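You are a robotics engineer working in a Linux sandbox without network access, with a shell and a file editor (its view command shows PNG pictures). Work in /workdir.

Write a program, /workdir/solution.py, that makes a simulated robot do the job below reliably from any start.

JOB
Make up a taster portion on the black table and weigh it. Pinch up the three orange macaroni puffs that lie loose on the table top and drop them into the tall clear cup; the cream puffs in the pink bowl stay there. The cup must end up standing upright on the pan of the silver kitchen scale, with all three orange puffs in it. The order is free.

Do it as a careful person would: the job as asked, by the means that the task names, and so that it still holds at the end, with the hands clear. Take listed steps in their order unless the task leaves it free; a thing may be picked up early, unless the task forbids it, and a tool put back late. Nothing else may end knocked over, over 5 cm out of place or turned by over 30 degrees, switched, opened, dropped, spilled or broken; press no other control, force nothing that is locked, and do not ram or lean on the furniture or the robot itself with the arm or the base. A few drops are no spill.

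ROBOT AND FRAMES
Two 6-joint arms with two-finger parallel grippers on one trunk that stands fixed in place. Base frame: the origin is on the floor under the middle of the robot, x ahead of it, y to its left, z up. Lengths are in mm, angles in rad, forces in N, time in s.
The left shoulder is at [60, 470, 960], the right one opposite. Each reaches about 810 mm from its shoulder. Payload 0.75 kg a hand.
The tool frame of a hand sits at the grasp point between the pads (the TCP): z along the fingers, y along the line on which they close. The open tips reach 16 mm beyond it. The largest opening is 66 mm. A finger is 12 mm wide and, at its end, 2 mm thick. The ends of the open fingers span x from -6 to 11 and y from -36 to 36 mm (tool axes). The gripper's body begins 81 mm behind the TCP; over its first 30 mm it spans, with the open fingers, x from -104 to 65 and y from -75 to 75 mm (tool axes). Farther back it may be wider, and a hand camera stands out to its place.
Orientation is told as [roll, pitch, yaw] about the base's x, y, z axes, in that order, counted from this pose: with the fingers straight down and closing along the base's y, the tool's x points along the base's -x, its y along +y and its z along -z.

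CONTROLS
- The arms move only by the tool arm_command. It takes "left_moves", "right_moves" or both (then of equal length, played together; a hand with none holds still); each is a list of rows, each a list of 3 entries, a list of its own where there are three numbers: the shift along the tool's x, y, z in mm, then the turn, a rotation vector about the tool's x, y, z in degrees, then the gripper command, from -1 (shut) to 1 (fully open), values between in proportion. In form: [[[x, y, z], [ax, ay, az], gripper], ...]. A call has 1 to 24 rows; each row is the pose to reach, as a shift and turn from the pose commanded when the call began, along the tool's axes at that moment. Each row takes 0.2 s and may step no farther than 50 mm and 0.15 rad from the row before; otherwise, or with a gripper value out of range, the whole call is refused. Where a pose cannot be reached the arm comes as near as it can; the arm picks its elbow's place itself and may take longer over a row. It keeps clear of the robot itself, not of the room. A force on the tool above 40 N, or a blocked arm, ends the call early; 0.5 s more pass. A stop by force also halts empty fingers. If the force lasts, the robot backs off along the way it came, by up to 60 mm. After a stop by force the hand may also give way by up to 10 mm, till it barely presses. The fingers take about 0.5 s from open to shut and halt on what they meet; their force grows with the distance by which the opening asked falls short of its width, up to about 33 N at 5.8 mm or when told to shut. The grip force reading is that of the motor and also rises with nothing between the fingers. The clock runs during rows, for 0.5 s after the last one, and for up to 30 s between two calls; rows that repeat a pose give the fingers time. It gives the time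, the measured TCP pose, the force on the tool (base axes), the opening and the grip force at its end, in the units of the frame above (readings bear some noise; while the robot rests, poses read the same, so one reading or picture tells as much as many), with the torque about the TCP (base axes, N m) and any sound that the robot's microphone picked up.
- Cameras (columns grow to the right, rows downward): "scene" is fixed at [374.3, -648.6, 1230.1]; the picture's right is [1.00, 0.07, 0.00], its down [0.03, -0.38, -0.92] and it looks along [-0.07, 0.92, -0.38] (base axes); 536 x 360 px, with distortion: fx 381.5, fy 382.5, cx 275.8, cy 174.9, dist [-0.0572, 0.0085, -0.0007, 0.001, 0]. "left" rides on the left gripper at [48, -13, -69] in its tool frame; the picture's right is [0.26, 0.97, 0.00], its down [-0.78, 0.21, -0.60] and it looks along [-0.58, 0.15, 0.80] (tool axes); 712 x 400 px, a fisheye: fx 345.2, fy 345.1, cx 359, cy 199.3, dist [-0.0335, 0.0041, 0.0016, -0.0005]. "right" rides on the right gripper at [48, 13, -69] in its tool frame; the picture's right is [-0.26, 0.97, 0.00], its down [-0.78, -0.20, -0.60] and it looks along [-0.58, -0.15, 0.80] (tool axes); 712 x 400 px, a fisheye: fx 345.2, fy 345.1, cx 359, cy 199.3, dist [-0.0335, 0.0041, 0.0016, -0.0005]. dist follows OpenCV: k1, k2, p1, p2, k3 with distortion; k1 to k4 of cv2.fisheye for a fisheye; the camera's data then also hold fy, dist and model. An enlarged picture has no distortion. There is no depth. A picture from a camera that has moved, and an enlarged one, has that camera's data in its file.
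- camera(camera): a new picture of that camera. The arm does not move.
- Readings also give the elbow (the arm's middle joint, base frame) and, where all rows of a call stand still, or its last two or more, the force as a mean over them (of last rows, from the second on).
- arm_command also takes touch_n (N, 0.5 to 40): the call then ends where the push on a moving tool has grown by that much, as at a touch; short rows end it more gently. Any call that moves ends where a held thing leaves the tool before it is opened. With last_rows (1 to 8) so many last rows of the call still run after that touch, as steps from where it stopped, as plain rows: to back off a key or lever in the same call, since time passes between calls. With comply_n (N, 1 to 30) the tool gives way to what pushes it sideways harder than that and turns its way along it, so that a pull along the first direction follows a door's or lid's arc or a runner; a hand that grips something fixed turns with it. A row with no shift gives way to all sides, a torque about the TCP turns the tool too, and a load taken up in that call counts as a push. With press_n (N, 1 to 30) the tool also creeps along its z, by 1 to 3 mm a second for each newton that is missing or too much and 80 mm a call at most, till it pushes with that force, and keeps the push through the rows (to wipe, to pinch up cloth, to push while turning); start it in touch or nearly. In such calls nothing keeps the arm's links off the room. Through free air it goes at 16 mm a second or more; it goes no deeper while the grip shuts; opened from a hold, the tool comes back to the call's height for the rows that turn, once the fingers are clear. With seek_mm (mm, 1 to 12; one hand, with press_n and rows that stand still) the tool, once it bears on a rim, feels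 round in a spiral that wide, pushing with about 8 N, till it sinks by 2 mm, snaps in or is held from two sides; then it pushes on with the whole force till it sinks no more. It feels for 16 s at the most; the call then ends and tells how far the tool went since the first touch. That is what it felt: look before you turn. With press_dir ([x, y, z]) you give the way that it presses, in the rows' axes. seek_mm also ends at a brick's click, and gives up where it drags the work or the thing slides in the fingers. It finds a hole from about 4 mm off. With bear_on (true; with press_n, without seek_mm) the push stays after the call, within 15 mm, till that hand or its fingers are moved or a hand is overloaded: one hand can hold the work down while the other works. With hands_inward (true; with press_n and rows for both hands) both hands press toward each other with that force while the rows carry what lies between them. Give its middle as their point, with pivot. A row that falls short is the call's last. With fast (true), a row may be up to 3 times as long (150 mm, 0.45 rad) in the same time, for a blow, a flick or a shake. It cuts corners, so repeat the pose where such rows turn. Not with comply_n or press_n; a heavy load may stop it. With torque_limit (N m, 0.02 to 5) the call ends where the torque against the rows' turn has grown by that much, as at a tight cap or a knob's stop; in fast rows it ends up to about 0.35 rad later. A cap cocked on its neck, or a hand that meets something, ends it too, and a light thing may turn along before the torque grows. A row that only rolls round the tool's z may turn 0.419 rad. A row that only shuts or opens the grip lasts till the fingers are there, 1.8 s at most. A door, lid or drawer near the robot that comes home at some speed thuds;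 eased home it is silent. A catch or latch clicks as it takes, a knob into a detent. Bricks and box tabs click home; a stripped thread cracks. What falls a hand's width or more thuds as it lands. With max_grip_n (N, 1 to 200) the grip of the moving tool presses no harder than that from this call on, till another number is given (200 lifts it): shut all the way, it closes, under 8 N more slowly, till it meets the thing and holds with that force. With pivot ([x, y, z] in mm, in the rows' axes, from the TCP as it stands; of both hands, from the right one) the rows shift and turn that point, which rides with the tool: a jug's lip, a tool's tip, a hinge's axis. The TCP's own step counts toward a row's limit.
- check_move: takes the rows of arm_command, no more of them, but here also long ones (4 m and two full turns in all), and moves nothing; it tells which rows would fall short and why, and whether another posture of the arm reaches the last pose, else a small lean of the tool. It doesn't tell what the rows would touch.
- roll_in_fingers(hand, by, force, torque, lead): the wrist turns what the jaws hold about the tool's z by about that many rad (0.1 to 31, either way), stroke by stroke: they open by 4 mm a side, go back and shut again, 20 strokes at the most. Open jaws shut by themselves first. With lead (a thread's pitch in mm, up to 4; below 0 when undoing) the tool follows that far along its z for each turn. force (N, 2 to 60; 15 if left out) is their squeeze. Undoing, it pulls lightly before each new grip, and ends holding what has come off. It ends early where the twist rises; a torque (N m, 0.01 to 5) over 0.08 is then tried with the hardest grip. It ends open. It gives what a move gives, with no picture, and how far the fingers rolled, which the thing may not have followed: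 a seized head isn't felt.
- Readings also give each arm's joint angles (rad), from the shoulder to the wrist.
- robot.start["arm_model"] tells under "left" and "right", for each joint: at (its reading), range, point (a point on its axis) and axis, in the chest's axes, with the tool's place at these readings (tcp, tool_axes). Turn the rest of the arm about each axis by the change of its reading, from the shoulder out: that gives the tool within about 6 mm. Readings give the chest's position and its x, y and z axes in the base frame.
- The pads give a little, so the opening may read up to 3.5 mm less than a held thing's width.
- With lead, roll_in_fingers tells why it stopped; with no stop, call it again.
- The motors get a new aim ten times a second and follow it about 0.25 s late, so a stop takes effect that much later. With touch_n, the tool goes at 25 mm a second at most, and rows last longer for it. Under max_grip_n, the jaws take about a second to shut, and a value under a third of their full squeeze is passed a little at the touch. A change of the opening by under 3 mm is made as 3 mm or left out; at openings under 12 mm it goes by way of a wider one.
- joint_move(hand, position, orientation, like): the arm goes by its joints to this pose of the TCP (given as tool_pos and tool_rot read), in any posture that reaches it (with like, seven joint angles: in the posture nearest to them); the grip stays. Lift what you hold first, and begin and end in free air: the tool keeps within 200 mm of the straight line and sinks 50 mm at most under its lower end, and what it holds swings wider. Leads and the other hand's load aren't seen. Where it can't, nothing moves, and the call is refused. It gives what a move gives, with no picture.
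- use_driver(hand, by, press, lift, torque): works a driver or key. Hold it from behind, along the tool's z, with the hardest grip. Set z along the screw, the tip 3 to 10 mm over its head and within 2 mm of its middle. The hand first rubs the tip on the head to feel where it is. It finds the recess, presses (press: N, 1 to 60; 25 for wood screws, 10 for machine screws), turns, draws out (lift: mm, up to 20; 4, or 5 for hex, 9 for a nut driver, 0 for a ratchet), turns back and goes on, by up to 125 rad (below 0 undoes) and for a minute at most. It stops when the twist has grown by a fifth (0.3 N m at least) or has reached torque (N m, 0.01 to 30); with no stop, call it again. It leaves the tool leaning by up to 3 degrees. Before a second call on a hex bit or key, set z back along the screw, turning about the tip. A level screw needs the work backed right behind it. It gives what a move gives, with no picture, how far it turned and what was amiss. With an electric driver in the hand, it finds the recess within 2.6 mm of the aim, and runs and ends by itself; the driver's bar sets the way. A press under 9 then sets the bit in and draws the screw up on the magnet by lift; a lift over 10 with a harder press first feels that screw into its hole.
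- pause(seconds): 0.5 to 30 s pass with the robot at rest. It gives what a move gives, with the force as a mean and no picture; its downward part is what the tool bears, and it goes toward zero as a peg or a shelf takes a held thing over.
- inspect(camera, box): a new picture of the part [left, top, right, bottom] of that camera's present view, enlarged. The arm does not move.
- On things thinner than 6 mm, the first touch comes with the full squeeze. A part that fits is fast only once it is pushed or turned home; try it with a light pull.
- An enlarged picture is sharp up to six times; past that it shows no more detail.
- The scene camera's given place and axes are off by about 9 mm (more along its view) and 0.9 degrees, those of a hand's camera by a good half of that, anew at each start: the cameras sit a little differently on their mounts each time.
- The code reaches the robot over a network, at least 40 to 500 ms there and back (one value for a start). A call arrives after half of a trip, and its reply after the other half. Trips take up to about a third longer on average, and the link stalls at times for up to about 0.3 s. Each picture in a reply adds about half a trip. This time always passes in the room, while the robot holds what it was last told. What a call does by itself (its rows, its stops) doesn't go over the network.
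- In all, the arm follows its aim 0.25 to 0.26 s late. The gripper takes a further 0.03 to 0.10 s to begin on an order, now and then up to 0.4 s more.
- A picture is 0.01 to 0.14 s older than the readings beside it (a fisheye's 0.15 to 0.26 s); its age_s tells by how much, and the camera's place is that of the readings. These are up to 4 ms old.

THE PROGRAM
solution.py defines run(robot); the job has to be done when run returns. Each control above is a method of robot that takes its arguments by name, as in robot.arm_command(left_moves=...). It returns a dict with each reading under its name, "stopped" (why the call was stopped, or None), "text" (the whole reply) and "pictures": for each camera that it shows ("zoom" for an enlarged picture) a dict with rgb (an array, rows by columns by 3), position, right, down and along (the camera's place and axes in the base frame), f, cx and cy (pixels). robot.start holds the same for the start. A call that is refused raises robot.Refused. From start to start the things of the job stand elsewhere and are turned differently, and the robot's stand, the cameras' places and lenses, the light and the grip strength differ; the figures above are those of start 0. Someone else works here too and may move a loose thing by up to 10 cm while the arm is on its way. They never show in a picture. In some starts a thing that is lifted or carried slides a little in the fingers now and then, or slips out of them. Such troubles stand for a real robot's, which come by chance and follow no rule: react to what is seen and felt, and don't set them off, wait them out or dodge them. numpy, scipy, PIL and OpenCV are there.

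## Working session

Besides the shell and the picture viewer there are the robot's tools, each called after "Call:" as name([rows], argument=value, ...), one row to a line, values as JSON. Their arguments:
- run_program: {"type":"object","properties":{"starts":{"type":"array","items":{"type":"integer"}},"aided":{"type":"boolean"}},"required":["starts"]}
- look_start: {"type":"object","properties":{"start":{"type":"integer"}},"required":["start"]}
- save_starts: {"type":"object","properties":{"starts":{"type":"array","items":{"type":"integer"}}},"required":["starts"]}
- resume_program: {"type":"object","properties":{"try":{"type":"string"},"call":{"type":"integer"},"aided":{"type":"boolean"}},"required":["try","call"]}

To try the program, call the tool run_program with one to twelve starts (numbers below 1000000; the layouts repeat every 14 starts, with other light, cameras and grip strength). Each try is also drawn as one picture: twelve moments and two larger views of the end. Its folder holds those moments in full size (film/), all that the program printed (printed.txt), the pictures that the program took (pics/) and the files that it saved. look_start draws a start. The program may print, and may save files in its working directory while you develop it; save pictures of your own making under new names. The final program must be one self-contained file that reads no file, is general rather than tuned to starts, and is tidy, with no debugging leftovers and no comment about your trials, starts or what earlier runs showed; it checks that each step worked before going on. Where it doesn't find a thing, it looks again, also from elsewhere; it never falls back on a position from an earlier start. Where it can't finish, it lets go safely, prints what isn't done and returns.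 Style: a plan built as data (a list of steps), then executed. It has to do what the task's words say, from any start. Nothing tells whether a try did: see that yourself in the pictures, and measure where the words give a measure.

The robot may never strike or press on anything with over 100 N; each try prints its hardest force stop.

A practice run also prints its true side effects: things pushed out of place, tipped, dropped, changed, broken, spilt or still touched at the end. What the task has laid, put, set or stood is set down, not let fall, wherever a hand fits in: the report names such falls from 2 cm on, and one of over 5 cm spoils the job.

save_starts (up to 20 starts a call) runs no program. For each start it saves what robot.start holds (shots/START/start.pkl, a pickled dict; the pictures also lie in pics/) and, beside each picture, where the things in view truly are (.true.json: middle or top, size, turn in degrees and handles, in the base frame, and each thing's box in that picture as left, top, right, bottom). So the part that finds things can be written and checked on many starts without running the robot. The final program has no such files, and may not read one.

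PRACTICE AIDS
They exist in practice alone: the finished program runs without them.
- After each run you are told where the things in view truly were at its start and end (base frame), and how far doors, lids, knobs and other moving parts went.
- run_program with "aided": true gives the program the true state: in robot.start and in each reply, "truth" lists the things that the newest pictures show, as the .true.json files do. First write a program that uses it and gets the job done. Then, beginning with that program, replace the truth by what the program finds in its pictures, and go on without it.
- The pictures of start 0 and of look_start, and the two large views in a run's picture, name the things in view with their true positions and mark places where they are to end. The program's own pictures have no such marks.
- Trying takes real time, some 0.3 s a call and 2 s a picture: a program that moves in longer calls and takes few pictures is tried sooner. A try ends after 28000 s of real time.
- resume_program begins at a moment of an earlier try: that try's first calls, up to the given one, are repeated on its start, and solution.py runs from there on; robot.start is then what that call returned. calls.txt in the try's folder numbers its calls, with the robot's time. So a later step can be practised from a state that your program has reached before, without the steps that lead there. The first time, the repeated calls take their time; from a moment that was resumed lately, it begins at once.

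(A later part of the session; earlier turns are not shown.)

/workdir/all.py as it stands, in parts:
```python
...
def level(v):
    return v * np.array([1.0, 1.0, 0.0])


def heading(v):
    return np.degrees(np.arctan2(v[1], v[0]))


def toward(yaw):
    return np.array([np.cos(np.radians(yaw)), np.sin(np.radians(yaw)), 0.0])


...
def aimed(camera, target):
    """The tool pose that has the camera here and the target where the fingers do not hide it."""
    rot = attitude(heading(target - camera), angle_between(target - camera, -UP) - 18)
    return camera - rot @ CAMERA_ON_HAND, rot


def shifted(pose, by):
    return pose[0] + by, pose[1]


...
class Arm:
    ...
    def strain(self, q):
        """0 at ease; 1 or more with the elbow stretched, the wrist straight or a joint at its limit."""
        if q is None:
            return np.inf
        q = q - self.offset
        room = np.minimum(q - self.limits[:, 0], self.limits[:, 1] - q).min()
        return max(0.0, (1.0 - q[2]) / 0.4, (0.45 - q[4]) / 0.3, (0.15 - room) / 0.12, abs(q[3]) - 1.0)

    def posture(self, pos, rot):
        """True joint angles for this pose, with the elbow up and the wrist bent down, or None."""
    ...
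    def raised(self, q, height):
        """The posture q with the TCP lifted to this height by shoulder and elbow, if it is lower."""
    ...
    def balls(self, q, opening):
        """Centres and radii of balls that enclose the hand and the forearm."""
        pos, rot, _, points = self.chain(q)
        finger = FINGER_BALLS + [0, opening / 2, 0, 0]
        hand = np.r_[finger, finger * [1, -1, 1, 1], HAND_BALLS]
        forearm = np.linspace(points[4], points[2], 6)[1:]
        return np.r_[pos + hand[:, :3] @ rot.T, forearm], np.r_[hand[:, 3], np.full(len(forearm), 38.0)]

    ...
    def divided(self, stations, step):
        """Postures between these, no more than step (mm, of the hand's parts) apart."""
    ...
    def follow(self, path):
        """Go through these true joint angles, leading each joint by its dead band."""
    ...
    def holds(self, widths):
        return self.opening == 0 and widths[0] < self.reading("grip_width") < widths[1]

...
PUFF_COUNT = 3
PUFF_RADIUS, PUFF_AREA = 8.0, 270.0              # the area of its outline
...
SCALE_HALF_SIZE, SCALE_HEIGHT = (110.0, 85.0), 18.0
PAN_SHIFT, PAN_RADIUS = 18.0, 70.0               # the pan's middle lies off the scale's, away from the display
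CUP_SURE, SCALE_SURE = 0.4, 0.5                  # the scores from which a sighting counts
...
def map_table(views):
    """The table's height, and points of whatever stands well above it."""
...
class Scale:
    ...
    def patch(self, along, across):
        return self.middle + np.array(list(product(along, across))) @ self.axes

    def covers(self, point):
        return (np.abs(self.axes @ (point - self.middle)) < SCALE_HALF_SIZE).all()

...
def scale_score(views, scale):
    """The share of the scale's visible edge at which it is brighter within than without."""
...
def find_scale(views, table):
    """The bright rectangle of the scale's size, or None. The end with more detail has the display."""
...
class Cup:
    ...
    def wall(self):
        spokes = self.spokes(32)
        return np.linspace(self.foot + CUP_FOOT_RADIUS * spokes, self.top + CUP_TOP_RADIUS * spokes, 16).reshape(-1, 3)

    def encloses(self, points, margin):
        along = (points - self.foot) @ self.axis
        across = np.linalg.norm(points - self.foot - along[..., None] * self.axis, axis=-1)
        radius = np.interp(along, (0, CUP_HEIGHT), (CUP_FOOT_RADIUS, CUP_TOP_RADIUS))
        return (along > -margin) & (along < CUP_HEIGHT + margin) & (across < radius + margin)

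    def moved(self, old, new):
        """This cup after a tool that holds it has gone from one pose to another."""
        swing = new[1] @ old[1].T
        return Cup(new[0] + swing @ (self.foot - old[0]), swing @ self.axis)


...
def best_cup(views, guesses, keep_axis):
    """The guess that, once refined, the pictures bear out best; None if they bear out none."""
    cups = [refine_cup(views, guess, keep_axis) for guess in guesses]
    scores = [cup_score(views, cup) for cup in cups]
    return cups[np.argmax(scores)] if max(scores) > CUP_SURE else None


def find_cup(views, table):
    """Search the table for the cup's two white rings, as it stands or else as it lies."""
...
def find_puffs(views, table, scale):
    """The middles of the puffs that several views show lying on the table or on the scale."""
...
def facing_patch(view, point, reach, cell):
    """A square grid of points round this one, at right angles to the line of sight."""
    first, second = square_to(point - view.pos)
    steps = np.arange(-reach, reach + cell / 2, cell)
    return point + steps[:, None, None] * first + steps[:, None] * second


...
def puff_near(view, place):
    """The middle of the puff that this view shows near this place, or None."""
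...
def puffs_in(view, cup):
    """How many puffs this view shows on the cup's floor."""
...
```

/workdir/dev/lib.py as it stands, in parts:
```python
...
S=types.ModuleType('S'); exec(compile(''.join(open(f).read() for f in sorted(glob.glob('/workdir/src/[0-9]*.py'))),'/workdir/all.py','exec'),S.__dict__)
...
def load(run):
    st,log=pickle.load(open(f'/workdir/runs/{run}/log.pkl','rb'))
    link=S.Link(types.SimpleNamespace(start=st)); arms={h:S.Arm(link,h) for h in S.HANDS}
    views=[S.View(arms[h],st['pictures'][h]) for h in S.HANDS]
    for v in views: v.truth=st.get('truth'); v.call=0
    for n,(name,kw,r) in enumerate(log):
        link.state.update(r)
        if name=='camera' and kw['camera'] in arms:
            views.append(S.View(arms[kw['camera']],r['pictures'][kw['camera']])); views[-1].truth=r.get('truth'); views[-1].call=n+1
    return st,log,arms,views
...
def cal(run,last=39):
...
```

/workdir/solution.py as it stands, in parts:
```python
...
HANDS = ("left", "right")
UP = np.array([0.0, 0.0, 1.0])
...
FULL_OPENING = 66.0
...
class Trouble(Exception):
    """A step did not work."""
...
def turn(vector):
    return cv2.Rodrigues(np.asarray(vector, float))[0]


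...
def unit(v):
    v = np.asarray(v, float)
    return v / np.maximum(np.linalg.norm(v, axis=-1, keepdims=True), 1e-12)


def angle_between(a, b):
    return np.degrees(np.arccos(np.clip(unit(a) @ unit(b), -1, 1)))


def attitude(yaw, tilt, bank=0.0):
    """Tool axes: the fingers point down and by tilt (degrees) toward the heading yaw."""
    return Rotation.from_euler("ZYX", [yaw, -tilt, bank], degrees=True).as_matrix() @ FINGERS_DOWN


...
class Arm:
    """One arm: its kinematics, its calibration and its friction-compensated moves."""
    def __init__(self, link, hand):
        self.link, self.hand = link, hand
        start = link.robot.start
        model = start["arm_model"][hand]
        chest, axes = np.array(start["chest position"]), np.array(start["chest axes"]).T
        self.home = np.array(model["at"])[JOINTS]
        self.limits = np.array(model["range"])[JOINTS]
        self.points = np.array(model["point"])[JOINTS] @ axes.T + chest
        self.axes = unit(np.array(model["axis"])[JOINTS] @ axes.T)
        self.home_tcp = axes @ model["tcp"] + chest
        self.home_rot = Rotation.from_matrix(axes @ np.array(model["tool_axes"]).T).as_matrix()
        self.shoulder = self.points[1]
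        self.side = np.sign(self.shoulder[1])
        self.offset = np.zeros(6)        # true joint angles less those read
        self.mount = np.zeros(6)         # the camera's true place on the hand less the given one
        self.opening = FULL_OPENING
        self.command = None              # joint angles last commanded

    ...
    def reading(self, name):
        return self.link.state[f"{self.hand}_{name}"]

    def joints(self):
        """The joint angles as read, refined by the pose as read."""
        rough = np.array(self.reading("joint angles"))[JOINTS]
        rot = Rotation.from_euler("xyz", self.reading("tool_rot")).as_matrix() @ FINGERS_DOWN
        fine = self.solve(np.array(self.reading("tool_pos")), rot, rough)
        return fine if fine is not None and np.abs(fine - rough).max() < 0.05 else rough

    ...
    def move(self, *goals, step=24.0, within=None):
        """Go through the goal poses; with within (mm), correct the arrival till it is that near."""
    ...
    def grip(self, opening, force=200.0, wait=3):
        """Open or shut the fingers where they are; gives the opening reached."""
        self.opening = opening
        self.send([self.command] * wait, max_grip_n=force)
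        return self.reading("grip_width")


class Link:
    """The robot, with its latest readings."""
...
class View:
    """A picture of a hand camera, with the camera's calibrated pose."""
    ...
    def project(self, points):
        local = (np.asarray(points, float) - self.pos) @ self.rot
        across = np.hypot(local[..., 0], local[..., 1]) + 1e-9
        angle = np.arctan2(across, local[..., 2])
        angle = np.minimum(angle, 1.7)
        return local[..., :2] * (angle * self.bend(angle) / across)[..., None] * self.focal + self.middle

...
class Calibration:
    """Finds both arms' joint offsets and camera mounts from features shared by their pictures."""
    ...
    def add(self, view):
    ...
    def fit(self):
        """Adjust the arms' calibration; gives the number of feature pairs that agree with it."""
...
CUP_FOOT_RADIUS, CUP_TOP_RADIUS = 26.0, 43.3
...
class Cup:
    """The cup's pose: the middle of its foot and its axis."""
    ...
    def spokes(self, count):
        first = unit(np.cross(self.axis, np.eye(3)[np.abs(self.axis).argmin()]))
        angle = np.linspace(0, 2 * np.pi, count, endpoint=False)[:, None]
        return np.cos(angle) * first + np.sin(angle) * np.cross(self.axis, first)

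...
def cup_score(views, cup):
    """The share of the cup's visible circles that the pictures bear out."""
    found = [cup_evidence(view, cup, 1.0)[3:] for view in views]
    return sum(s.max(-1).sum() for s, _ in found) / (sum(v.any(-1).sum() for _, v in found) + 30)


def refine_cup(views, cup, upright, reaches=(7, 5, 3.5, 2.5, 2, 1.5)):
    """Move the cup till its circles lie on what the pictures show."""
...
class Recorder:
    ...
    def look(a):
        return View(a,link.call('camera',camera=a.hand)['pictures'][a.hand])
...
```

```bash
cd /workdir && cat > src/40_job.py <<'E'


# ---------------------------------------------------------------- choosing poses

Grip = namedtuple("Grip", "opening force widths point")     # point: where the thing is held, in tool axes
PUFF_GRIP = Grip(36.0, 4.0, (10.0, 22.0), np.array([3.3, 0.0, 11.5]))
CUP_GRIP = Grip(45.0, 6.0, (0.8, 10.0), np.array([3.3, 0.0, -8.0]))
CRUISE = 230.0          # the height over the table at which the hands travel
CARRY = 36.0            # the height over the table at which the cup's foot travels
# The left hand's places for looking round: x, y, z, yaw, tilt, bank. The right hand's are their mirror image.
SURVEY = np.array([(300, 130, 1040, 0, 0, 0), (250, 60, 1000, 35, -5, -15), (300, 30, 1000, -25, 25, 0),
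                   (380, -20, 1000, -65, 35, 0), (390, 160, 1000, -105, 5, -15), (370, 180, 1000, -150, 15, -20),
                   (330, 220, 1000, -50, -18, 0), (260, 230, 1080, -10, 10, 25)], float)
DETOURS = np.array([(0, 0, 0, 0, 0, 0), (30, 40, 0, 15, 0, 0), (50, 10, 20, -20, 10, 0), (10, 70, 10, 0, -5, 0)], float)


def cheapest(options, burden):
    """Of (cost, option) pairs the option with the least cost and burden, and that sum; None if all are too much."""
    best = None, np.inf
    for cost, option in sorted(options, key=lambda entry: entry[0]):
        if cost >= best[1]:
            break
        best = min(best, (option, cost + burden(*option)), key=lambda entry: entry[1])
    return best


def shell(centres, radii):
    """Points on the surface of these balls."""
    directions = unit([d for d in product((-1, 0, 1), repeat=3) if any(d)])
    return (np.reshape(centres, (-1, 1, 3)) + np.reshape(radii, (-1, 1, 1)) * directions).reshape(-1, 3)


def puff_pose(middle, yaw, tilt):
    """The tool pose that has a puff's middle here."""
    rot = attitude(yaw, tilt)
    return middle - rot @ PUFF_GRIP.point, rot


def rim_pose(cup, spoke, side, lean):
    """The tool pose that pinches the cup's wall at this spoke, leaning along the rim toward this side."""
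    spoke = unit(spoke - (spoke @ cup.axis) * cup.axis)
    rim = cup.top + CUP_TOP_RADIUS * spoke
    down, ahead = unit(cup.foot + CUP_FOOT_RADIUS * spoke - rim), side * np.cross(cup.axis, spoke)
    sine, cosine = np.sin(np.radians(lean)), np.cos(np.radians(lean))
    x, z = sine * down - cosine * ahead, cosine * down + sine * ahead
    rot = np.c_[x, np.cross(z, x), z]
    return rim + 11 * (down + z * CUP_GRIP.point[2] / 8) - rot @ CUP_GRIP.point * 1.0, rot


def rim_approach(cup, *grasp):
    """The poses by which the hand comes to the rim: well above it, just off it and on it."""
    pose = rim_pose(cup, *grasp)
    near = shifted(pose, 40 * cup.axis)
    return shifted(near, 30 * UP - 20 * pose[1][:, 2]), near, pose


def carried(pose, cup, foot, spin):
    """The tool pose that has the held cup upright at foot, turned by spin (degrees) about the vertical."""
    swing = turn(np.radians(spin) * UP) @ turn(np.radians(cup.tilt) * unit(np.cross(cup.axis, UP)))
    return foot + swing @ (pose[0] - cup.foot), swing @ pose[1]


class Space:
    """Points of whatever a hand has to keep clear of, over a floor."""

    def __init__(self, points, floor):
        self.tree, self.floor = cKDTree(points[points[:, 2] > floor + 4]), floor

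    def crowding(self, centres, radii):
        """0 if these balls have ample room, 1 if one of them touches something. Fingertips may near the floor."""
        gap = self.tree.query(centres, distance_upper_bound=100)[0] - radii
        gap = np.minimum(gap, np.where(radii > 20, centres[:, 2] - self.floor - radii, np.inf))
        return max(0.0, (1 - gap / (4 + 0.6 * np.minimum(radii, 35))).max())

    def burden(self, arm, opening, *poses):
        """What the arm's strain and the want of room cost at these poses."""
        total = 0.0
        for pose in poses:
            q = arm.posture(*pose)
            crowding = np.inf if q is None else self.crowding(*arm.balls(q, opening))
            if crowding >= 1:
                return np.inf
            total += 20 * arm.strain(q) ** 2 + 50 * crowding ** 2
        return total


# ---------------------------------------------------------------- the job

class Job:
    """What is known of the table, and the actions that the plan is made of."""

    def __init__(self, robot):
        link = Link(robot)
        self.arms = {hand: Arm(link, hand) for hand in HANDS}
        self.calibration = Calibration(self.arms)
        for hand, arm in self.arms.items():
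            self.calibration.add(View(arm, robot.start["pictures"][hand]))
        front = product(range(60, 181, 10), range(-560, 561, 10), (-115, -135, -155))
        self.trunk = np.array(robot.start["chest position"]) + np.array(list(front))
        self.table = self.clutter = self.scale = self.cup = None
        self.puffs = []              # the loose ones
        self.views = []              # the last look round, till something may have moved
        self.rounds = 0
        self.cup_arm = self.puff_arm = None
        self.cup_origin = self.puff_origin = None
        self.pinched = self.in_cup = 0
        self.checked = False

    # ------------------------------------------------------------ moving about

    def other(self, arm):
        return next(a for a in self.arms.values() if a is not arm)

    def free_arms(self):
        return [arm for arm in self.arms.values() if arm is not self.puff_arm]

    def space(self, without=None, beside=None, floor=None):
        """Everything known but the thing to be taken; with beside, that arm as well."""
        parts = [self.trunk, self.clutter] + [shell(puff, PUFF_RADIUS) for puff in self.puffs if puff is not without]
        if self.scale is not None:
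            top = self.scale.patch(*[np.arange(-half, half + 1, 5) for half in SCALE_HALF_SIZE])
            parts += [top, top - SCALE_HEIGHT / 2 * UP]
        if self.cup is not None and self.cup is not without:
            parts.append(self.cup.wall())
        if beside is not None:
            parts.append(shell(*beside.balls(beside.joints() + beside.offset, beside.opening)))
        return Space(np.concatenate(parts), self.table if floor is None else floor)

    def travel(self, arm, pose, low=False):
        """Go to this pose over whatever is in the way; with low, climb only as late as there is room."""
        start, goal = arm.joints() + arm.offset, arm.posture(*pose)
        if goal is None:
            raise Trouble(f"the {arm.hand} arm cannot reach {np.round(pose[0])}")
        if np.abs(goal - start).max() < 0.04:
            return
        if self.table is None:
            return arm.follow(arm.divided([start, goal], 28))
        space = self.space(beside=self.other(arm))

        def path(late, higher):
            over = [arm.raised(q, self.table + CRUISE + higher) for q in (start + late * (goal - start), goal)]
            return arm.divided([start, *over, goal], 28)

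        def burden(*route):
            return sum(10 * space.crowding(*arm.balls(q, arm.opening)) ** 2 + 5 * max(arm.strain(q) - 0.8, 0)
                       for q in path(*route))

        routes = product((0.6, 0.3, 0.0) if low else (0.0,), (0, 40, 90))
        route, _ = cheapest([(higher / 20 - late, (late, higher)) for late, higher in routes], burden)
        arm.follow(path(*route))

    def rest(self, arm):
        """Hold the hand high on its own side, with its camera on the pan once that is known."""
        target = arm.shoulder + [400, -150 * arm.side, -200] if self.scale is None else self.scale.pan + 50 * UP
        out = level(target - arm.shoulder)
        if arm is not self.puff_arm:
            arm.opening = FULL_OPENING
        self.travel(arm, aimed(arm.shoulder + 130 * unit(out) + 0.22 * out + 160 * UP, target))

    # ------------------------------------------------------------ looking

    def look_round(self):
        """Take pictures from many sides with each free hand, every time from other places."""
        places = SURVEY + DETOURS[self.rounds % len(DETOURS)]
        self.rounds += 1
        views = []
        for arm in self.free_arms():
            self.rest(self.other(arm))
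            for x, y, z, yaw, tilt, bank in places:
                pose = np.array([x, arm.side * y, z]), attitude(arm.side * yaw, tilt, arm.side * bank)
                if arm.posture(*pose) is not None:
                    self.travel(arm, pose)
                    views.append(arm.look())
            self.rest(arm)
        self.views = views

    def survey(self):
        self.look_round()
        for view in self.views:
            self.calibration.add(view)
        if self.calibration.fit() < 500:
            raise Trouble("the pictures have too little in common to calibrate the arms")
        self.table, tops = map_table(self.calibration.views)
        self.tops = tops
        self.fill_clutter()

    def fill_clutter(self):
        """Take everything below a point that was seen over the table to be solid."""
        cells = np.unique(np.round(self.tops / 8), axis=0) * 8
        columns = (cells[:, None] - np.arange(0, 300, 8)[:, None] * UP).reshape(-1, 3)
        self.clutter = np.unique(columns[columns[:, 2] > self.table], axis=0)

    def recent_views(self):
        if not self.views:
            self.look_round()
        return self.views

    def seek_scale(self):
        self.scale = find_scale(self.recent_views(), self.table)
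        if self.scale is None:
            raise Trouble("the scale is not to be seen")

    def seek_cup(self):
        self.cup = find_cup(self.recent_views(), self.table)
        if self.cup is None:
            raise Trouble("the cup is not to be seen")
        self.tops = self.tops[~self.cup.encloses(self.tops, 14)]
        self.fill_clutter()

    def seek_puffs(self):
        puffs = find_puffs(self.recent_views(), self.table, self.scale)
        self.puffs = [puff for puff in puffs if not self.cup.encloses(puff, 3)]
        if self.pinched > self.in_cup + (self.puff_arm is not None) and self.cup_on_pan():
            self.count_puffs(PUFF_COUNT - len(self.puffs))
        if not self.puffs and self.in_cup < PUFF_COUNT:
            raise Trouble("no loose puff is to be seen")

    def sight_scale(self, views):
        if scale_score(views, self.scale) < SCALE_SURE:
            self.scale = None
            raise Trouble("the scale is not where it was")

    def sight_cup(self, views):
        """Make sure that the cup stands where it is thought to, and refine that place."""
        nudges = [0 * UP] + [8 * toward(yaw) for yaw in range(0, 360, 90)]
        self.cup = best_cup(views, [Cup(self.cup.foot + nudge, self.cup.axis) for nudge in nudges], keep_axis=True)
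        if self.cup is None:
            raise Trouble("the cup is not where it was")

    def sight_puff(self, arm, place):
        place = puff_near(arm.look(), place)
        if place is None:
            raise Trouble("the puff is not where it was")
        return place

    def count_puffs(self, expected):
        """Count the puffs in the cup; while there seem to be fewer than expected, look again from nearer."""
        arm = min(self.free_arms(), key=lambda a: np.linalg.norm(a.shoulder - self.cup.foot))
        yaw = heading(self.cup.foot - arm.shoulder)
        nearer = [aimed(self.cup.foot + 330 * UP - off * toward(yaw + aside), self.cup.foot)
                  for off, aside in ((70, 0), (150, 50), (150, -50))]
        seen = 0
        for pose in [None] + [pose for pose in nearer if arm.posture(*pose) is not None]:
            if pose is None:
                self.rest(arm)
            else:
                self.rest(self.other(arm))
                self.travel(arm, pose)
            view = arm.look()
            self.sight_cup([view])
            outline = view.project(facing_patch(view, self.cup.foot + 10 * UP, 45, 45)).reshape(-1, 2)
            box = np.clip([outline.min(0), outline.max(0)], 0, view.rgb.shape[1::-1]).round().astype(int)
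            seen = max(seen, puffs_in(arm.look(box.ravel().tolist()), self.cup))
            if seen >= expected:
                break
        self.in_cup = min(seen, self.pinched - (self.puff_arm is not None), PUFF_COUNT)
        self.rest(arm)

    # ------------------------------------------------------------ the cup

    def cup_on_pan(self):
        if self.cup is None or self.scale is None or self.cup_arm is not None or self.cup.tilt > 5:
            return False
        off = self.cup.foot - self.scale.pan
        return np.linalg.norm(off[:2]) < PAN_RADIUS - CUP_FOOT_RADIUS - 8 and abs(off[2]) < 8

    def cup_route(self, goal):
        """Places for the cup's foot on a low way to above the goal, round whatever is near."""
        start = level(self.cup.foot + self.cup.top) / 2 + (self.table + CARRY) * UP
        end = level(goal) + (self.table + CARRY) * UP
        space = Space(np.r_[self.trunk, self.clutter], self.table)
        heights, radii = np.array([30, 70, 105, 135]), np.array([29.0, 34, 38, 42])

        def route(aside, step):
            bend = (start + end) / 2 + aside * unit(np.cross(UP, end - start))
            return [start] + [place for a, b in ((start, bend), (bend, end))
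                              for place in np.linspace(a, b, 2 + int(np.linalg.norm(b - a) / step))[1:]]

        def burden(aside):
            return 50 * np.mean([space.crowding(foot + heights[:, None] * UP, radii) ** 2 for foot in route(aside, 15)])

        (aside,), _ = cheapest([(abs(aside) / 20, (aside,)) for aside in range(-80, 81, 20)], burden)
        return route(aside, 90)

    def choose_spin(self, arm, pose, route, goal, space):
        """By how much to turn the held cup on its way so that the arm is at ease, and what that costs."""
        def burden(spin):
            end = carried(pose, self.cup, goal, spin)
            half_way = carried(pose, self.cup, route[len(route) // 2], spin / 2)
            return space.burden(arm, CUP_GRIP.opening, end, shifted(end, 50 * UP), half_way)

        return cheapest([(abs(spin) / 20, (spin,)) for spin in range(-90, 91, 15)], burden)

    def pinch_cup(self):
        cup, space, route = self.cup, self.space(without=self.cup), self.cup_route(self.scale.pan)

        def cost(arm, *grasp):
            pos, rot = rim_pose(cup, *grasp)
            aside = angle_between(level(rot[:, 2] - rot[:, 0]), level(pos - arm.shoulder))
            return np.linalg.norm(pos - arm.shoulder) / 30 + angle_between(rot[:, 2], -UP) / 6 + aside / 15

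        def burden(arm, *grasp):
            poses = rim_approach(cup, *grasp)
            total = space.burden(arm, CUP_GRIP.opening, *poses, carried(poses[-1], cup, route[0], 0))
            return total if total == np.inf else total + self.choose_spin(arm, poses[-1], route, self.scale.pan, space)[1]

        options = product(self.free_arms(), cup.spokes(24), (-1, 1), (0, 10, 20, 30, 38, 45))
        choice, _ = cheapest([(cost(*option), option) for option in options], burden)
        if choice is None:
            raise Trouble("no hand can get at the cup")
        arm, *grasp = choice
        self.rest(self.other(arm))
        arm.opening = CUP_GRIP.opening
        self.travel(arm, rim_approach(cup, *grasp)[0])
        for stage in (1, 2):
            self.sight_cup([arm.look()])
            arm.move(rim_approach(self.cup, *grasp)[stage], step=10, within=2.5)
        arm.grip(0, CUP_GRIP.force)
        if not arm.holds(CUP_GRIP.widths):
            self.cup = None
            raise Trouble("the fingers missed the cup's rim")
        self.cup_arm, self.cup_origin = arm, level(route[0]) + self.table * UP
        self.cup_in_hand = self.cup.moved(arm.pose(), (np.zeros(3), np.eye(3)))
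        if self.scale.covers(self.cup_origin):
            self.cup_origin[2] += SCALE_HEIGHT

    def track_cup(self):
        """See how the cup hangs in the fingers, in which it may have turned or slid."""
        arm = self.cup_arm
        if not arm.holds(CUP_GRIP.widths):
            raise Trouble("the cup has slipped out of the fingers")
        pose, tool = arm.pose(), (np.zeros(3), np.eye(3))
        cup = self.cup_in_hand.moved(tool, pose)
        guesses = [cup.moved(pose, (pose[0] - slide * cup.axis, turn(np.radians(angle) * pose[1][:, 1]) @ pose[1]))
                   for slide, angle in product((0, 8), (0, -7, 7, -15, 15))]
        self.cup = best_cup([arm.look()], guesses, keep_axis=False) or cup
        self.cup_in_hand = self.cup.moved(pose, tool)

    def carry_cup(self, goal):
        """Lift the cup and take it to above the goal, setting it upright again after each stretch."""
        arm = self.cup_arm
        self.track_cup()
        route = self.cup_route(goal)
        spin, _ = self.choose_spin(arm, arm.pose(), route, goal, self.space(without=self.cup))
        if spin is None:
            raise Trouble("the cup cannot be carried there as it is held")
        arm.move(shifted(arm.pose(), (12 + 60 * np.linalg.norm(level(self.cup.axis))) * UP), step=8)
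        for index, foot in enumerate(route):
            self.track_cup()
            arm.move(carried(arm.pose(), self.cup, foot, spin[0] / (len(route) - 1) if index else 0), step=11)

    def release_cup(self, goal):
        """Lower the cup till it stands at the goal, let it go and draw the fingers out of it."""
        arm = self.cup_arm
        for height in (6.0, -1.5):
            self.track_cup()
            arm.move(carried(arm.pose(), self.cup, goal + height * UP, 0), step=4, within=3)
        arm.grip(30)
        self.cup_arm, self.cup = None, Cup(goal)
        arm.move(shifted(arm.pose(), 50 * UP), step=10)
        self.sight_cup([arm.look()])

    def stand_cup(self):
        arm = self.cup_arm
        self.carry_cup(self.scale.pan)
        self.sight_scale([arm.look(), self.other(arm).look()])
        self.release_cup(self.scale.pan)
        if not self.cup_on_pan():
            raise Trouble("the cup does not stand on the pan")

    # ------------------------------------------------------------ the puffs

    def choose_drop(self, arm):
        """The pose from which this arm lets a puff fall into the cup, and what it costs."""
        space, yaw = self.space(), heading(self.cup.top - arm.shoulder)
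        options = [(abs(aside) / 10 + tilt / 10 + short / 3,
                    puff_pose(self.cup.top + 14 * UP - short * toward(yaw), yaw + aside, tilt))
                   for aside, tilt, short in product(range(-30, 31, 15), range(20, 71, 5), (0, 8, 16))]
        return cheapest(options, lambda *pose: space.burden(arm, 30, pose, shifted(pose, 30 * UP)))

    def pinch_puff(self):
        spaces = [self.space(without=puff, floor=puff[2] - PUFF_RADIUS) for puff in self.puffs]
        options = []
        for arm in self.arms.values():
            drop_cost = self.choose_drop(arm)[1]
            for (index, puff), aside, tilt, narrower in product(enumerate(self.puffs), range(-90, 91, 15),
                                                                (0, 10, 20, 28, 35, 42), (0, 8)):
                cost = np.linalg.norm(puff - arm.shoulder) / 15 + abs(aside) / 10 + abs(tilt - 20) / 5 + narrower / 2
                options.append((cost + drop_cost / 2, (arm, index, heading(puff - arm.shoulder) + aside, tilt,
                                                       PUFF_GRIP.opening - narrower)))

        def burden(arm, index, yaw, tilt, opening):
            pose = puff_pose(self.puffs[index], yaw, tilt)
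            return spaces[index].burden(arm, opening, pose, shifted(pose, 70 * UP))

        choice, _ = cheapest(options, burden)
        if choice is None:
            raise Trouble("no hand can get at a loose puff")
        arm, index, yaw, tilt, opening = choice
        puff, self.views = self.puffs.pop(index), []
        self.rest(self.other(arm))
        arm.opening = opening
        self.travel(arm, puff_pose(puff + 70 * UP, yaw, tilt))
        puff = self.sight_puff(arm, puff)
        arm.move(puff_pose(puff + 26 * UP, yaw, tilt))
        close = self.sight_puff(arm, puff)
        if np.linalg.norm(close - puff) > 4:
            puff = close
            arm.move(puff_pose(puff + 20 * UP, yaw, tilt))
        arm.move(puff_pose(puff, yaw, tilt), step=8, within=2.2)
        arm.grip(0, PUFF_GRIP.force)
        if not arm.holds(PUFF_GRIP.widths):
            raise Trouble("the fingers missed the puff")
        self.puff_arm, self.puff_origin = arm, arm.pose()
        self.pinched += 1
        arm.move(shifted(arm.pose(), 45 * UP))
        self.feel_puff()

    def feel_puff(self):
        if not self.puff_arm.holds(PUFF_GRIP.widths):
            raise Trouble("the puff has slipped out of the fingers")

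    def drop_puff(self):
        arm, watcher = self.puff_arm, self.other(self.puff_arm)
        self.rest(watcher)
        self.sight_cup([watcher.look()])
        pose, _ = self.choose_drop(arm)
        if pose is None:
            raise Trouble("the hand cannot get over the cup")
        top = self.cup.top
        self.travel(arm, shifted(pose, 30 * UP), low=True)
        self.sight_cup([watcher.look(), arm.look()])
        arm.move(shifted(pose, self.cup.top - top), step=10)
        self.feel_puff()
        arm.grip(30)
        self.puff_arm = None
        arm.move(shifted(arm.pose(), 30 * UP))
        expected = self.in_cup + 1
        self.count_puffs(expected)
        if self.in_cup < expected:
            raise Trouble("the puff does not show in the cup")

    # ------------------------------------------------------------ ending

    def withdraw(self):
        """Take both hands away and look at the result once more."""
        for arm in self.arms.values():
            self.rest(arm)
        views = [arm.look() for arm in self.arms.values()]
        self.sight_scale(views)
        self.sight_cup(views)
        self.count_puffs(PUFF_COUNT)
        self.checked = self.cup_on_pan() and self.in_cup == PUFF_COUNT

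    def recover(self):
        """After a step has failed: stand a held cup down, back off and forget what may have moved."""
        self.views, self.puffs = [], []
        if self.puff_arm is not None and not self.puff_arm.holds(PUFF_GRIP.widths):
            self.puff_arm = None
        if self.cup_arm is not None:
            try:
                self.carry_cup(self.cup_origin)
                self.release_cup(self.cup_origin)
            except Trouble:
                self.cup_arm = self.cup = None
        for arm in self.arms.values():
            if arm.opening == 0 and arm is not self.puff_arm:
                arm.grip(30)
            if self.table is not None and arm.pose()[0][2] < self.table + CRUISE - 40:
                arm.move(shifted(arm.pose(), 45 * UP), step=10)
            self.rest(arm)

    def put_puff_back(self):
        arm = self.puff_arm
        if arm is not None:
            self.travel(arm, shifted(self.puff_origin, 45 * UP))
            arm.move(shifted(self.puff_origin, UP), step=8)
            arm.grip(30)
            self.puff_arm = None


# ---------------------------------------------------------------- the plan

Step = namedtuple("Step", "name act done")
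TRIES = 6


def make_plan(job):
    def taken():
        return job.in_cup + (job.puff_arm is not None)

    plan = [Step("look over the table", job.survey, lambda: job.table is not None),
            Step("find the scale", job.seek_scale, lambda: job.scale is not None),
            Step("find the cup", job.seek_cup, lambda: job.cup is not None),
            Step("pinch the cup's rim", job.pinch_cup, lambda: job.cup_arm is not None or job.cup_on_pan()),
            Step("stand the cup on the pan", job.stand_cup, job.cup_on_pan)]
    for n in range(1, PUFF_COUNT + 1):
        plan += [Step(f"find puff {n}", job.seek_puffs, lambda n=n: bool(job.puffs) or taken() >= n),
                 Step(f"pinch up puff {n}", job.pinch_puff, lambda n=n: taken() >= n),
                 Step(f"drop puff {n} into the cup", job.drop_puff, lambda n=n: job.in_cup >= n)]
    return plan + [Step("withdraw and check the result", job.withdraw, lambda: job.checked)]


def attempt(name, act):
    """Run an action; tells whether it went without trouble."""
    try:
        act()
    except Trouble as trouble:
        print(f"{name}: {trouble}")
        return False
    return True


def run(robot):
    job = Job(robot)
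    plan, tries = make_plan(job), Counter()
    while (step := next((step for step in plan if not step.done()), None)) and tries[step.name] < TRIES:
        tries[step.name] += 1
        if not attempt(step.name, step.act):
            attempt("back off", job.recover)
    if step is None:
        print("Done: the cup stands on the pan with the three orange puffs in it.")
        return
    attempt("put the puff down", job.put_puff_back)
    attempt("back off", job.recover)
    print("Not done: " + "; ".join(step.name for step in plan if not step.done()))
E
python3 - <<'E'
import re
s=open('/workdir/src/40_job.py').read()
s=s.replace("return rim + 11 * (down + z * CUP_GRIP.point[2] / 8) - rot @ CUP_GRIP.point * 1.0, rot","return rim + 11 * down - rot @ CUP_GRIP.point, rot").replace("np.array([3.3, 0.0, -8.0])","np.array([3.3, 0.0, 3.0])")
open('/workdir/src/40_job.py','w').write(s)
E
cat > src/rec.py <<'E'


class Recorder:
    def __init__(self, robot):
        self._r=robot; self.start=robot.start; self.Refused=robot.Refused; self.log=[]
    def __getattr__(self,name):
        def f(**kw):
            r=getattr(self._r,name)(**kw); self.log.append((name,kw,r)); return r
        return f
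    def save(self):
        import pickle; pickle.dump((self.start,self.log),open('log.pkl','wb'))
_run=run
def run(robot):
    import pickle,time
    rec=Recorder(robot); out=open('notes.txt','w'); G=globals(); J=[]
    def fmt(x):
        if isinstance(x,Cup): return f'Cup({np.round(x.foot,1)} t{x.tilt:.1f})'
        if isinstance(x,Arm): return x.hand
        if isinstance(x,(np.ndarray,float)): return str(np.round(x,2 if np.abs(x).max()<10 else 1)) if np.size(x)<7 else 'R'
        if isinstance(x,(tuple,list)): return '('+' '.join(map(fmt,x))+')'
        return str(x)
    def note(*a): print(len(rec.log),*map(fmt,a),file=out,flush=True)
    def tr(name):
        for _,_,r in rec.log[::-1][:3]:
            if 'truth' in r: return [(t['centre'],t.get('tilt')) for t in r['truth'] if t['name']==name and t['centre'][1]<290]
    def wrap(owner,name,after):
        get=(lambda:owner[name]) if isinstance(owner,dict) else (lambda:getattr(owner,name)); f=get()
        def g(*a,**k):
            r=f(*a,**k); after(r,*a,**k); return r
        owner.__setitem__(name,g) if isinstance(owner,dict) else setattr(owner,name,g)
    _att=G['attempt']
    def att(name,act):
        note('==',name,J[0].arms['left'].link.state['clock']); ok=_att(name,act)
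        if not ok: note('!! FAILED',name,[r['stopped'] for _,_,r in rec.log[-2:]])
        return ok
    G['attempt']=att
    wrap(Job,'__init__',lambda r,j,_:J.append(j))
    def fitted(r,c):
        note('cal',r); pickle.dump({h:(a.offset,a.mount) for h,a in c.arms.items()},open('cal.pkl','wb'))
    wrap(Calibration,'fit',fitted)
    wrap(G,'map_table',lambda r,v:note('table',r[0],len(r[1])))
    wrap(G,'scale_score',lambda r,v,s:note('scale',s.middle,s.yaw,float(r)))
    wrap(G,'best_cup',lambda r,v,g,keep_axis:note('cup',r,float(cup_score(v,r or refine_cup(v,g[0],keep_axis))),tr('clear cup') or ''))
    wrap(G,'find_puffs',lambda r,*a:note('puffs',r))
    wrap(G,'puff_near',lambda r,v,p:note('near',r,None if r is None else r-p))
    wrap(G,'puffs_in',lambda r,v,c:note('count',r))
    wrap(Arm,'grip',lambda r,a,*k:note('grip',a,k,r,a.reading('gripper_force'),a.pose()[0],a.joints()))
    try: _run(rec)
    finally: rec.save()
E
cat > build.sh <<'E'
#!/bin/bash
cd /workdir
if [ "$1" = final ]; then cat src/[0-9]*.py > solution.py; else cat src/[0-9]*.py src/rec.py $1 > solution.py; fi
python3 -m py_compile solution.py && wc -l solution.py
E
chmod +x build.sh; ./build.sh
cat > dev/plan.py <<'E'
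# offline check of the choices on logged surveys
from lib import *
class Stop(Exception): pass
def job_for(run,last=None):
    st,log,arms,views=cal(run); job=S.Job(types.SimpleNamespace(start=st))
    for h in S.HANDS: job.arms[h].offset,job.arms[h].mount=arms[h].offset,arms[h].mount
    job.views=[v for v in views if v.tcp[2]>950][:18]
    job.table,job.tops=S.map_table(job.views); job.fill_clutter(); job.seek_scale(); job.seek_cup(); job.seek_puffs(); return job
if __name__=='__main__':
  for run in sys.argv[1:]:
    job=job_for(run); print('==',run,job.cup.foot,job.scale.pan,len(job.clutter))
    ch=S.cheapest; res=[]
    def spy(o,b):
        r=ch(o,b); res.append(r); return r
    S.cheapest=spy
    def stop(*a): raise Stop
    job.rest=stop
    t=time.time()
    try: job.pinch_cup()
    except Stop: pass
    (arm,spoke,side,lean),c=res[-1]; pose=S.rim_pose(job.cup,spoke,side,lean); route=job.cup_route(job.scale.pan)
    print('cup',arm.hand,round(S.heading(spoke)),side,lean,round(c,1),arm.posture(*pose),job.choose_spin(arm,pose,route,job.scale.pan,job.space(without=job.cup)),len(route),round(time.time()-t,1))
    job.cup=S.Cup(job.scale.pan)
    for a in job.arms.values():
        p,c=job.choose_drop(a); print('drop',a.hand,round(c,1),p and (round(S.angle_between(p[1][:,2],-S.UP)),a.posture(*p)))
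    while job.puffs:
        P=list(job.puffs); t=time.time()
        try: job.pinch_puff()
        except Stop: pass
        (arm,i,yaw,tilt,op),c=res[-1]; print('puff',P[i],arm.hand,round(yaw),tilt,op,round(c,1),arm.posture(*S.puff_pose(P[i],yaw,tilt)),round(time.time()-t,1))
    S.cheapest=ch
  for a in job.arms.values():
    print([round(a.strain(a.posture(np.array([x,a.side*y,z]),S.attitude(a.side*yaw,tilt,a.side*bank))),1) for d in S.DETOURS for x,y,z,yaw,tilt,bank in S.SURVEY+d])
E
cd dev && python3 plan.py 007_start8 007_start2 007_start12 007_start0 006_start6
```

```text
1417 solution.py
== 007_start8 [635.29  68.76 718.91] [378.   144.   736.39] 5316
cup left -135 1 45 33.8 [ 0.67  0.89  1.02  0.    0.44 -0.17] ((45,), np.float64(2.3389018743848498)) 5 0.5
drop left 2.0 (20, array([ 0.8 ,  0.21,  1.85, -0.  ,  0.73, -0.  ]))
drop right 4.5 (45, array([ 1.09,  0.79,  1.04,  0.  ,  0.52, -0.  ]))
puff [ 324.98 -129.55  727.9 ] right 52 10 36.0 36.9 [ 0.91  0.59  1.9   0.    0.48 -0.  ] 0.0
puff [281.3  -22.69 728.7 ] right 64 10 36.0 40.9 [ 1.11  0.74  1.58  0.    0.65 -0.  ] 0.0
puff [442.54 -40.45 727.57] right 48 20 36.0 43.6 [ 0.84  0.87  1.35  0.    0.57 -0.  ] 0.0
== 007_start2 [594.21 120.5  721.32] [375.    99.   739.47] 8121
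cup left -135 1 30 26.9 [ 0.66  0.75  1.16 -0.05  0.69 -0.13] ((0,), 0.0) 5 0.2
drop left 2.0 (20, array([ 0.87,  0.3 ,  1.71, -0.  ,  0.79, -0.  ]))
drop right 3.5 (35, array([ 1.07,  0.71,  1.1 , -0.  ,  0.72, -0.  ]))
puff [ 335.29 -159.9   729.48] right 48 10 36.0 35.4 [ 0.84  0.56  1.97 -0.    0.44 -0.  ] 0.1
puff [ 300.75 -117.49  729.47] right 56 10 36.0 36.1 [ 0.97  0.58  1.92 -0.    0.47 -0.  ] 0.1
puff [ 446.44 -177.67  729.54] right 37 20 36.0 40.4 [ 0.65  0.65  1.82 -0.    0.33 -0.  ] 0.1
== 007_start12 [662.99 145.28 722.02] [381.   195.   739.09] 4196
cup left -135 1 38 32.1 [ 0.54  0.85  1.03  0.11  0.59 -0.36] ((30,), np.float64(2.1155952956579522)) 5 0.6
drop left 2.0 (20, array([ 0.71,  0.11,  1.98,  0.  ,  0.7 , -0.  ]))
drop right 11.0 (60, array([ 1.04,  0.93,  0.91,  0.83,  0.41, -0.97]))
puff [311.91 -84.14 729.72] right 57 10 36.0 41.9 [ 0.99  0.65  1.77 -0.    0.55 -0.  ] 0.1
puff [349.84 -92.67 729.59] right 52 10 36.0 42.8 [ 0.92  0.68  1.7  -0.    0.59 -0.  ] 0.1
puff [450.28   4.85 729.76] left -35 20 36.0 45.8 [ 0.91  0.97  1.13 -0.15  0.72  0.39] 0.1
== 007_start0 [535.86  98.77 721.03] [378.   147.   739.33] 4655
cup left -135 1 20 23.8 [ 0.77  0.74  1.13 -0.13  0.91  0.02] ((0,), 0.0) 5 0.2
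drop left 2.0 (20, array([ 0.79,  0.2 ,  1.85, -0.  ,  0.74, -0.  ]))
drop right 4.6 (45, array([ 1.1 ,  0.8 ,  1.02, -0.  ,  0.54, -0.  ]))
puff [ 375.66 -102.9   729.68] right 49 10 36.0 40.0 [ 0.86  0.7   1.66  0.    0.61 -0.  ] 0.1
puff [338.35 -33.07 729.6 ] right 58 20 36.0 40.4 [ 1.    0.72  1.66 -0.    0.41 -0.  ] 0.0
puff [407.53 -49.92 729.65] right 50 20 36.0 41.7 [ 0.88  0.78  1.52 -0.    0.49 -0.  ] 0.0
== 006_start6 [530.06  55.19 719.85] [381.    96.   736.59] 9136
cup left 75 -1 20 25.6 [ 0.67  0.77  1.09 -0.05  0.92  0.45] ((0,), 0.0) 5 0.2
drop left 2.0 (20, array([ 0.86,  0.32,  1.68,  0.  ,  0.79, -0.  ]))
drop right 3.5 (35, array([ 1.06,  0.71,  1.1 , -0.  ,  0.71, -0.  ]))
puff [ 337.13 -167.74  727.11] right 48 10 36.0 35.3 [ 0.83  0.55  1.99 -0.    0.42 -0.  ] 0.1
puff [ 290.6  -123.88  727.03] right 56 10 36.0 35.6 [ 0.98  0.56  1.97 -0.    0.44 -0.  ] 0.1
puff [325.11 -69.7  727.11] right 57 10 36.0 39.3 [ 0.99  0.7   1.68 -0.    0.59 -0.  ] 0.0
[0.0, 0.0, 0.0, 0.0, 0.0, 0.0, 0.0, 0.0, 0.0, 0.0, 0.0, 0.0, 0.0, 0.0, 0.0, 0.0, 0.0, 0.0, 0.0, 0.0, np.float64(0.8), inf, 0.0, 0.0, 0.0, 0.0, 0.0, 0.0, 0.0, 0.0, 0.0, 0.0]
[0.0, 0.0, 0.0, 0.0, 0.0, 0.0, 0.0, 0.0, 0.0, 0.0, 0.0, 0.0, 0.0, 0.0, 0.0, 0.0, 0.0, 0.0, 0.0, 0.0, np.float64(0.8), inf, 0.0, 0.0, 0.0, 0.0, 0.0, 0.0, 0.0, 0.0, 0.0, 0.0]
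```

```bash
cd /workdir && sed -i 's/(0, 10, 20, 28, 35, 42), (0, 8))/(-10, 0, 10, 20, 28, 35, 42), (0, 8))/; s/abs(tilt - 20) \/ 5/abs(tilt - 15) \/ 5/' src/40_job.py && ./build.sh
```

```text
1417 solution.py
```

Call:
run_program(starts=[1,3], aided=true)

```text
start 1: the program ran to its end; ended at 222 s after 133 calls; force stops 0; side effects: none; picture: runs/008_start1/film.png
truly, at the start (base frame, mm): macaroni puff middle [310.0, -98.0, 728.0], turned 179.0 degrees; clear cup middle [596.0, 88.0, 795.0], turned -53.0 degrees; macaroni puff middle [425.0, -95.0, 728.0], turned -138.0 degrees; macaroni puff middle [343.0, -130.0, 728.0], turned -137.0 degrees; kitchen scale pan top [380.0, 98.0, 738.0], turned 0.0 degrees; kitchen scale middle [380.0, 80.0, 729.0], turned 0.0 degrees; clear tub middle [344.0, 258.0, 752.0], turned -89.0 degrees; zip bag middle [314.0, 252.0, 725.0]; kitchen scale tare button middle [435.0, -6.0, 739.0], slid to -0.0 (shut 0.0, open 2.0); zip bag middle [340.0, 258.0, 725.0]; zip bag middle [294.0, 264.0, 724.0]; zip bag middle [295.0, 268.0, 726.0]; fan rotor middle [577.0, -141.0, 825.0], turned to -0.0 degrees (shut 0.0, open 360.0); fan head middle [579.0, -143.0, 822.0], turned to 42.0 degrees (shut 0.0, open 60.0); zip bag middle [345.0, 270.0, 727.0]; zip bag middle [382.0, 273.0, 725.0]
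truly, at the end (base frame, mm): macaroni puff middle [367.0, 91.0, 749.0], turned 146.0 degrees; clear cup middle [379.0, 94.0, 813.0], turned -58.0 degrees; macaroni puff middle [391.0, 90.0, 749.0], turned 92.0 degrees; macaroni puff middle [374.0, 105.0, 749.0], turned 145.0 degrees; kitchen scale pan top [380.0, 98.0, 738.0], turned 0.0 degrees; clear tub middle [344.0, 258.0, 752.0], turned -89.0 degrees; zip bag middle [295.0, 268.0, 726.0]; zip bag middle [294.0, 264.0, 724.0]; zip bag middle [314.0, 252.0, 725.0]; zip bag middle [340.0, 258.0, 725.0]; zip bag middle [345.0, 270.0, 727.0]; zip bag middle [382.0, 273.0, 725.0]; zip bag middle [390.0, 275.0, 724.0]; macaroni puff middle [318.0, 389.0, 731.0], turned -70.0 degrees; macaroni puff middle [302.0, 397.0, 731.0], turned -65.0 degrees; macaroni puff middle [290.0, 408.0, 731.0], turned -28.0 degrees
truly, parts that move: kitchen scale tare button slides from 0 (shut) to 2 (open) mm: -0 at the start, -0 to -0 on the way, -0 at the end; fan rotor turns from 0 (shut) to 360 (open) degrees: -0 at the start, -0 to -0 on the way, -0 at the end; fan head turns from 0 (shut) to 60 (open) degrees: 42 at the start, 42 to 42 on the way, 42 at the end; box front flap turns from 0 (shut) to 170 (open) degrees: -0 at the start, -0 to -0 on the way, -0 at the end; box back flap turns from 0 (shut) to 170 (open) degrees: -0 at the start, -0 to -0 on the way, -0 at the end; fan switch slides from 0 (shut) to 14 (open) mm: 0 at the start, 0 to 0 on the way, 0 at the end
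Done: the cup stands on the pan with the three orange puffs in it.

start 3: the program ran to its end; ended at 302 s after 178 calls; force stops 0; side effects: none; picture: runs/008_start3/film.png
truly, at the start (base frame, mm): macaroni puff middle [369.0, -108.0, 728.0], turned -148.0 degrees; clear cup middle [575.0, 89.0, 795.0], turned -3.0 degrees; macaroni puff middle [444.0, -123.0, 728.0], turned 100.0 degrees; macaroni puff middle [361.0, -9.0, 728.0], turned 142.0 degrees; kitchen scale pan top [380.0, 148.0, 738.0], turned 0.0 degrees; kitchen scale middle [380.0, 130.0, 729.0], turned 0.0 degrees; clear tub middle [344.0, 308.0, 752.0], turned -89.0 degrees; kitchen scale tare button middle [435.0, 44.0, 739.0], slid to -0.0 (shut 0.0, open 2.0); zip bag middle [340.0, 308.0, 725.0]; zip bag middle [314.0, 302.0, 725.0]; zip bag middle [294.0, 314.0, 724.0]; zip bag middle [295.0, 318.0, 726.0]; zip bag middle [345.0, 320.0, 727.0]; zip bag middle [382.0, 323.0, 725.0]; zip bag middle [390.0, 325.0, 724.0]; box front flap middle [612.0, 401.0, 927.0], turned to -0.0 degrees (shut 0.0, open 170.0)
truly, at the end (base frame, mm): macaroni puff middle [389.0, 149.0, 749.0], turned 4.0 degrees; clear cup middle [380.0, 146.0, 813.0], turned -8.0 degrees; macaroni puff middle [373.0, 160.0, 750.0], turned -148.0 degrees; macaroni puff middle [376.0, 136.0, 749.0], turned -175.0 degrees; kitchen scale pan top [380.0, 148.0, 738.0], turned 0.0 degrees; clear tub middle [344.0, 308.0, 752.0], turned -89.0 degrees; zip bag middle [295.0, 318.0, 726.0]; zip bag middle [314.0, 302.0, 725.0]; zip bag middle [294.0, 314.0, 724.0]; zip bag middle [340.0, 308.0, 725.0]; zip bag middle [345.0, 320.0, 727.0]; zip bag middle [382.0, 323.0, 725.0]; zip bag middle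 [390.0, 325.0, 724.0]; kitchen scale middle [380.0, 130.0, 729.0], turned 0.0 degrees; macaroni puff middle [318.0, 439.0, 731.0], turned -70.0 degrees; macaroni puff middle [302.0, 447.0, 731.0], turned -65.0 degrees
truly, parts that move: kitchen scale tare button slides from 0 (shut) to 2 (open) mm: -0 at the start, -0 to -0 on the way, -0 at the end; box front flap turns from 0 (shut) to 170 (open) degrees: -0 at the start, -0 to -0 on the way, -0 at the end; fan rotor turns from 0 (shut) to 360 (open) degrees: -0 at the start, -0 to -0 on the way, -0 at the end; fan head turns from 0 (shut) to 60 (open) degrees: 42 at the start, 42 to 42 on the way, 42 at the end; fan switch slides from 0 (shut) to 14 (open) mm: 0 at the start, 0 to 0 on the way, 0 at the end; box back flap turns from 0 (shut) to 170 (open) degrees: -0 at the start, -0 to -0 on the way, -0 at the end
pinch the cup's rim: the fingers missed the cup's rim
Done: the cup stands on the pan with the three orange puffs in it.
```

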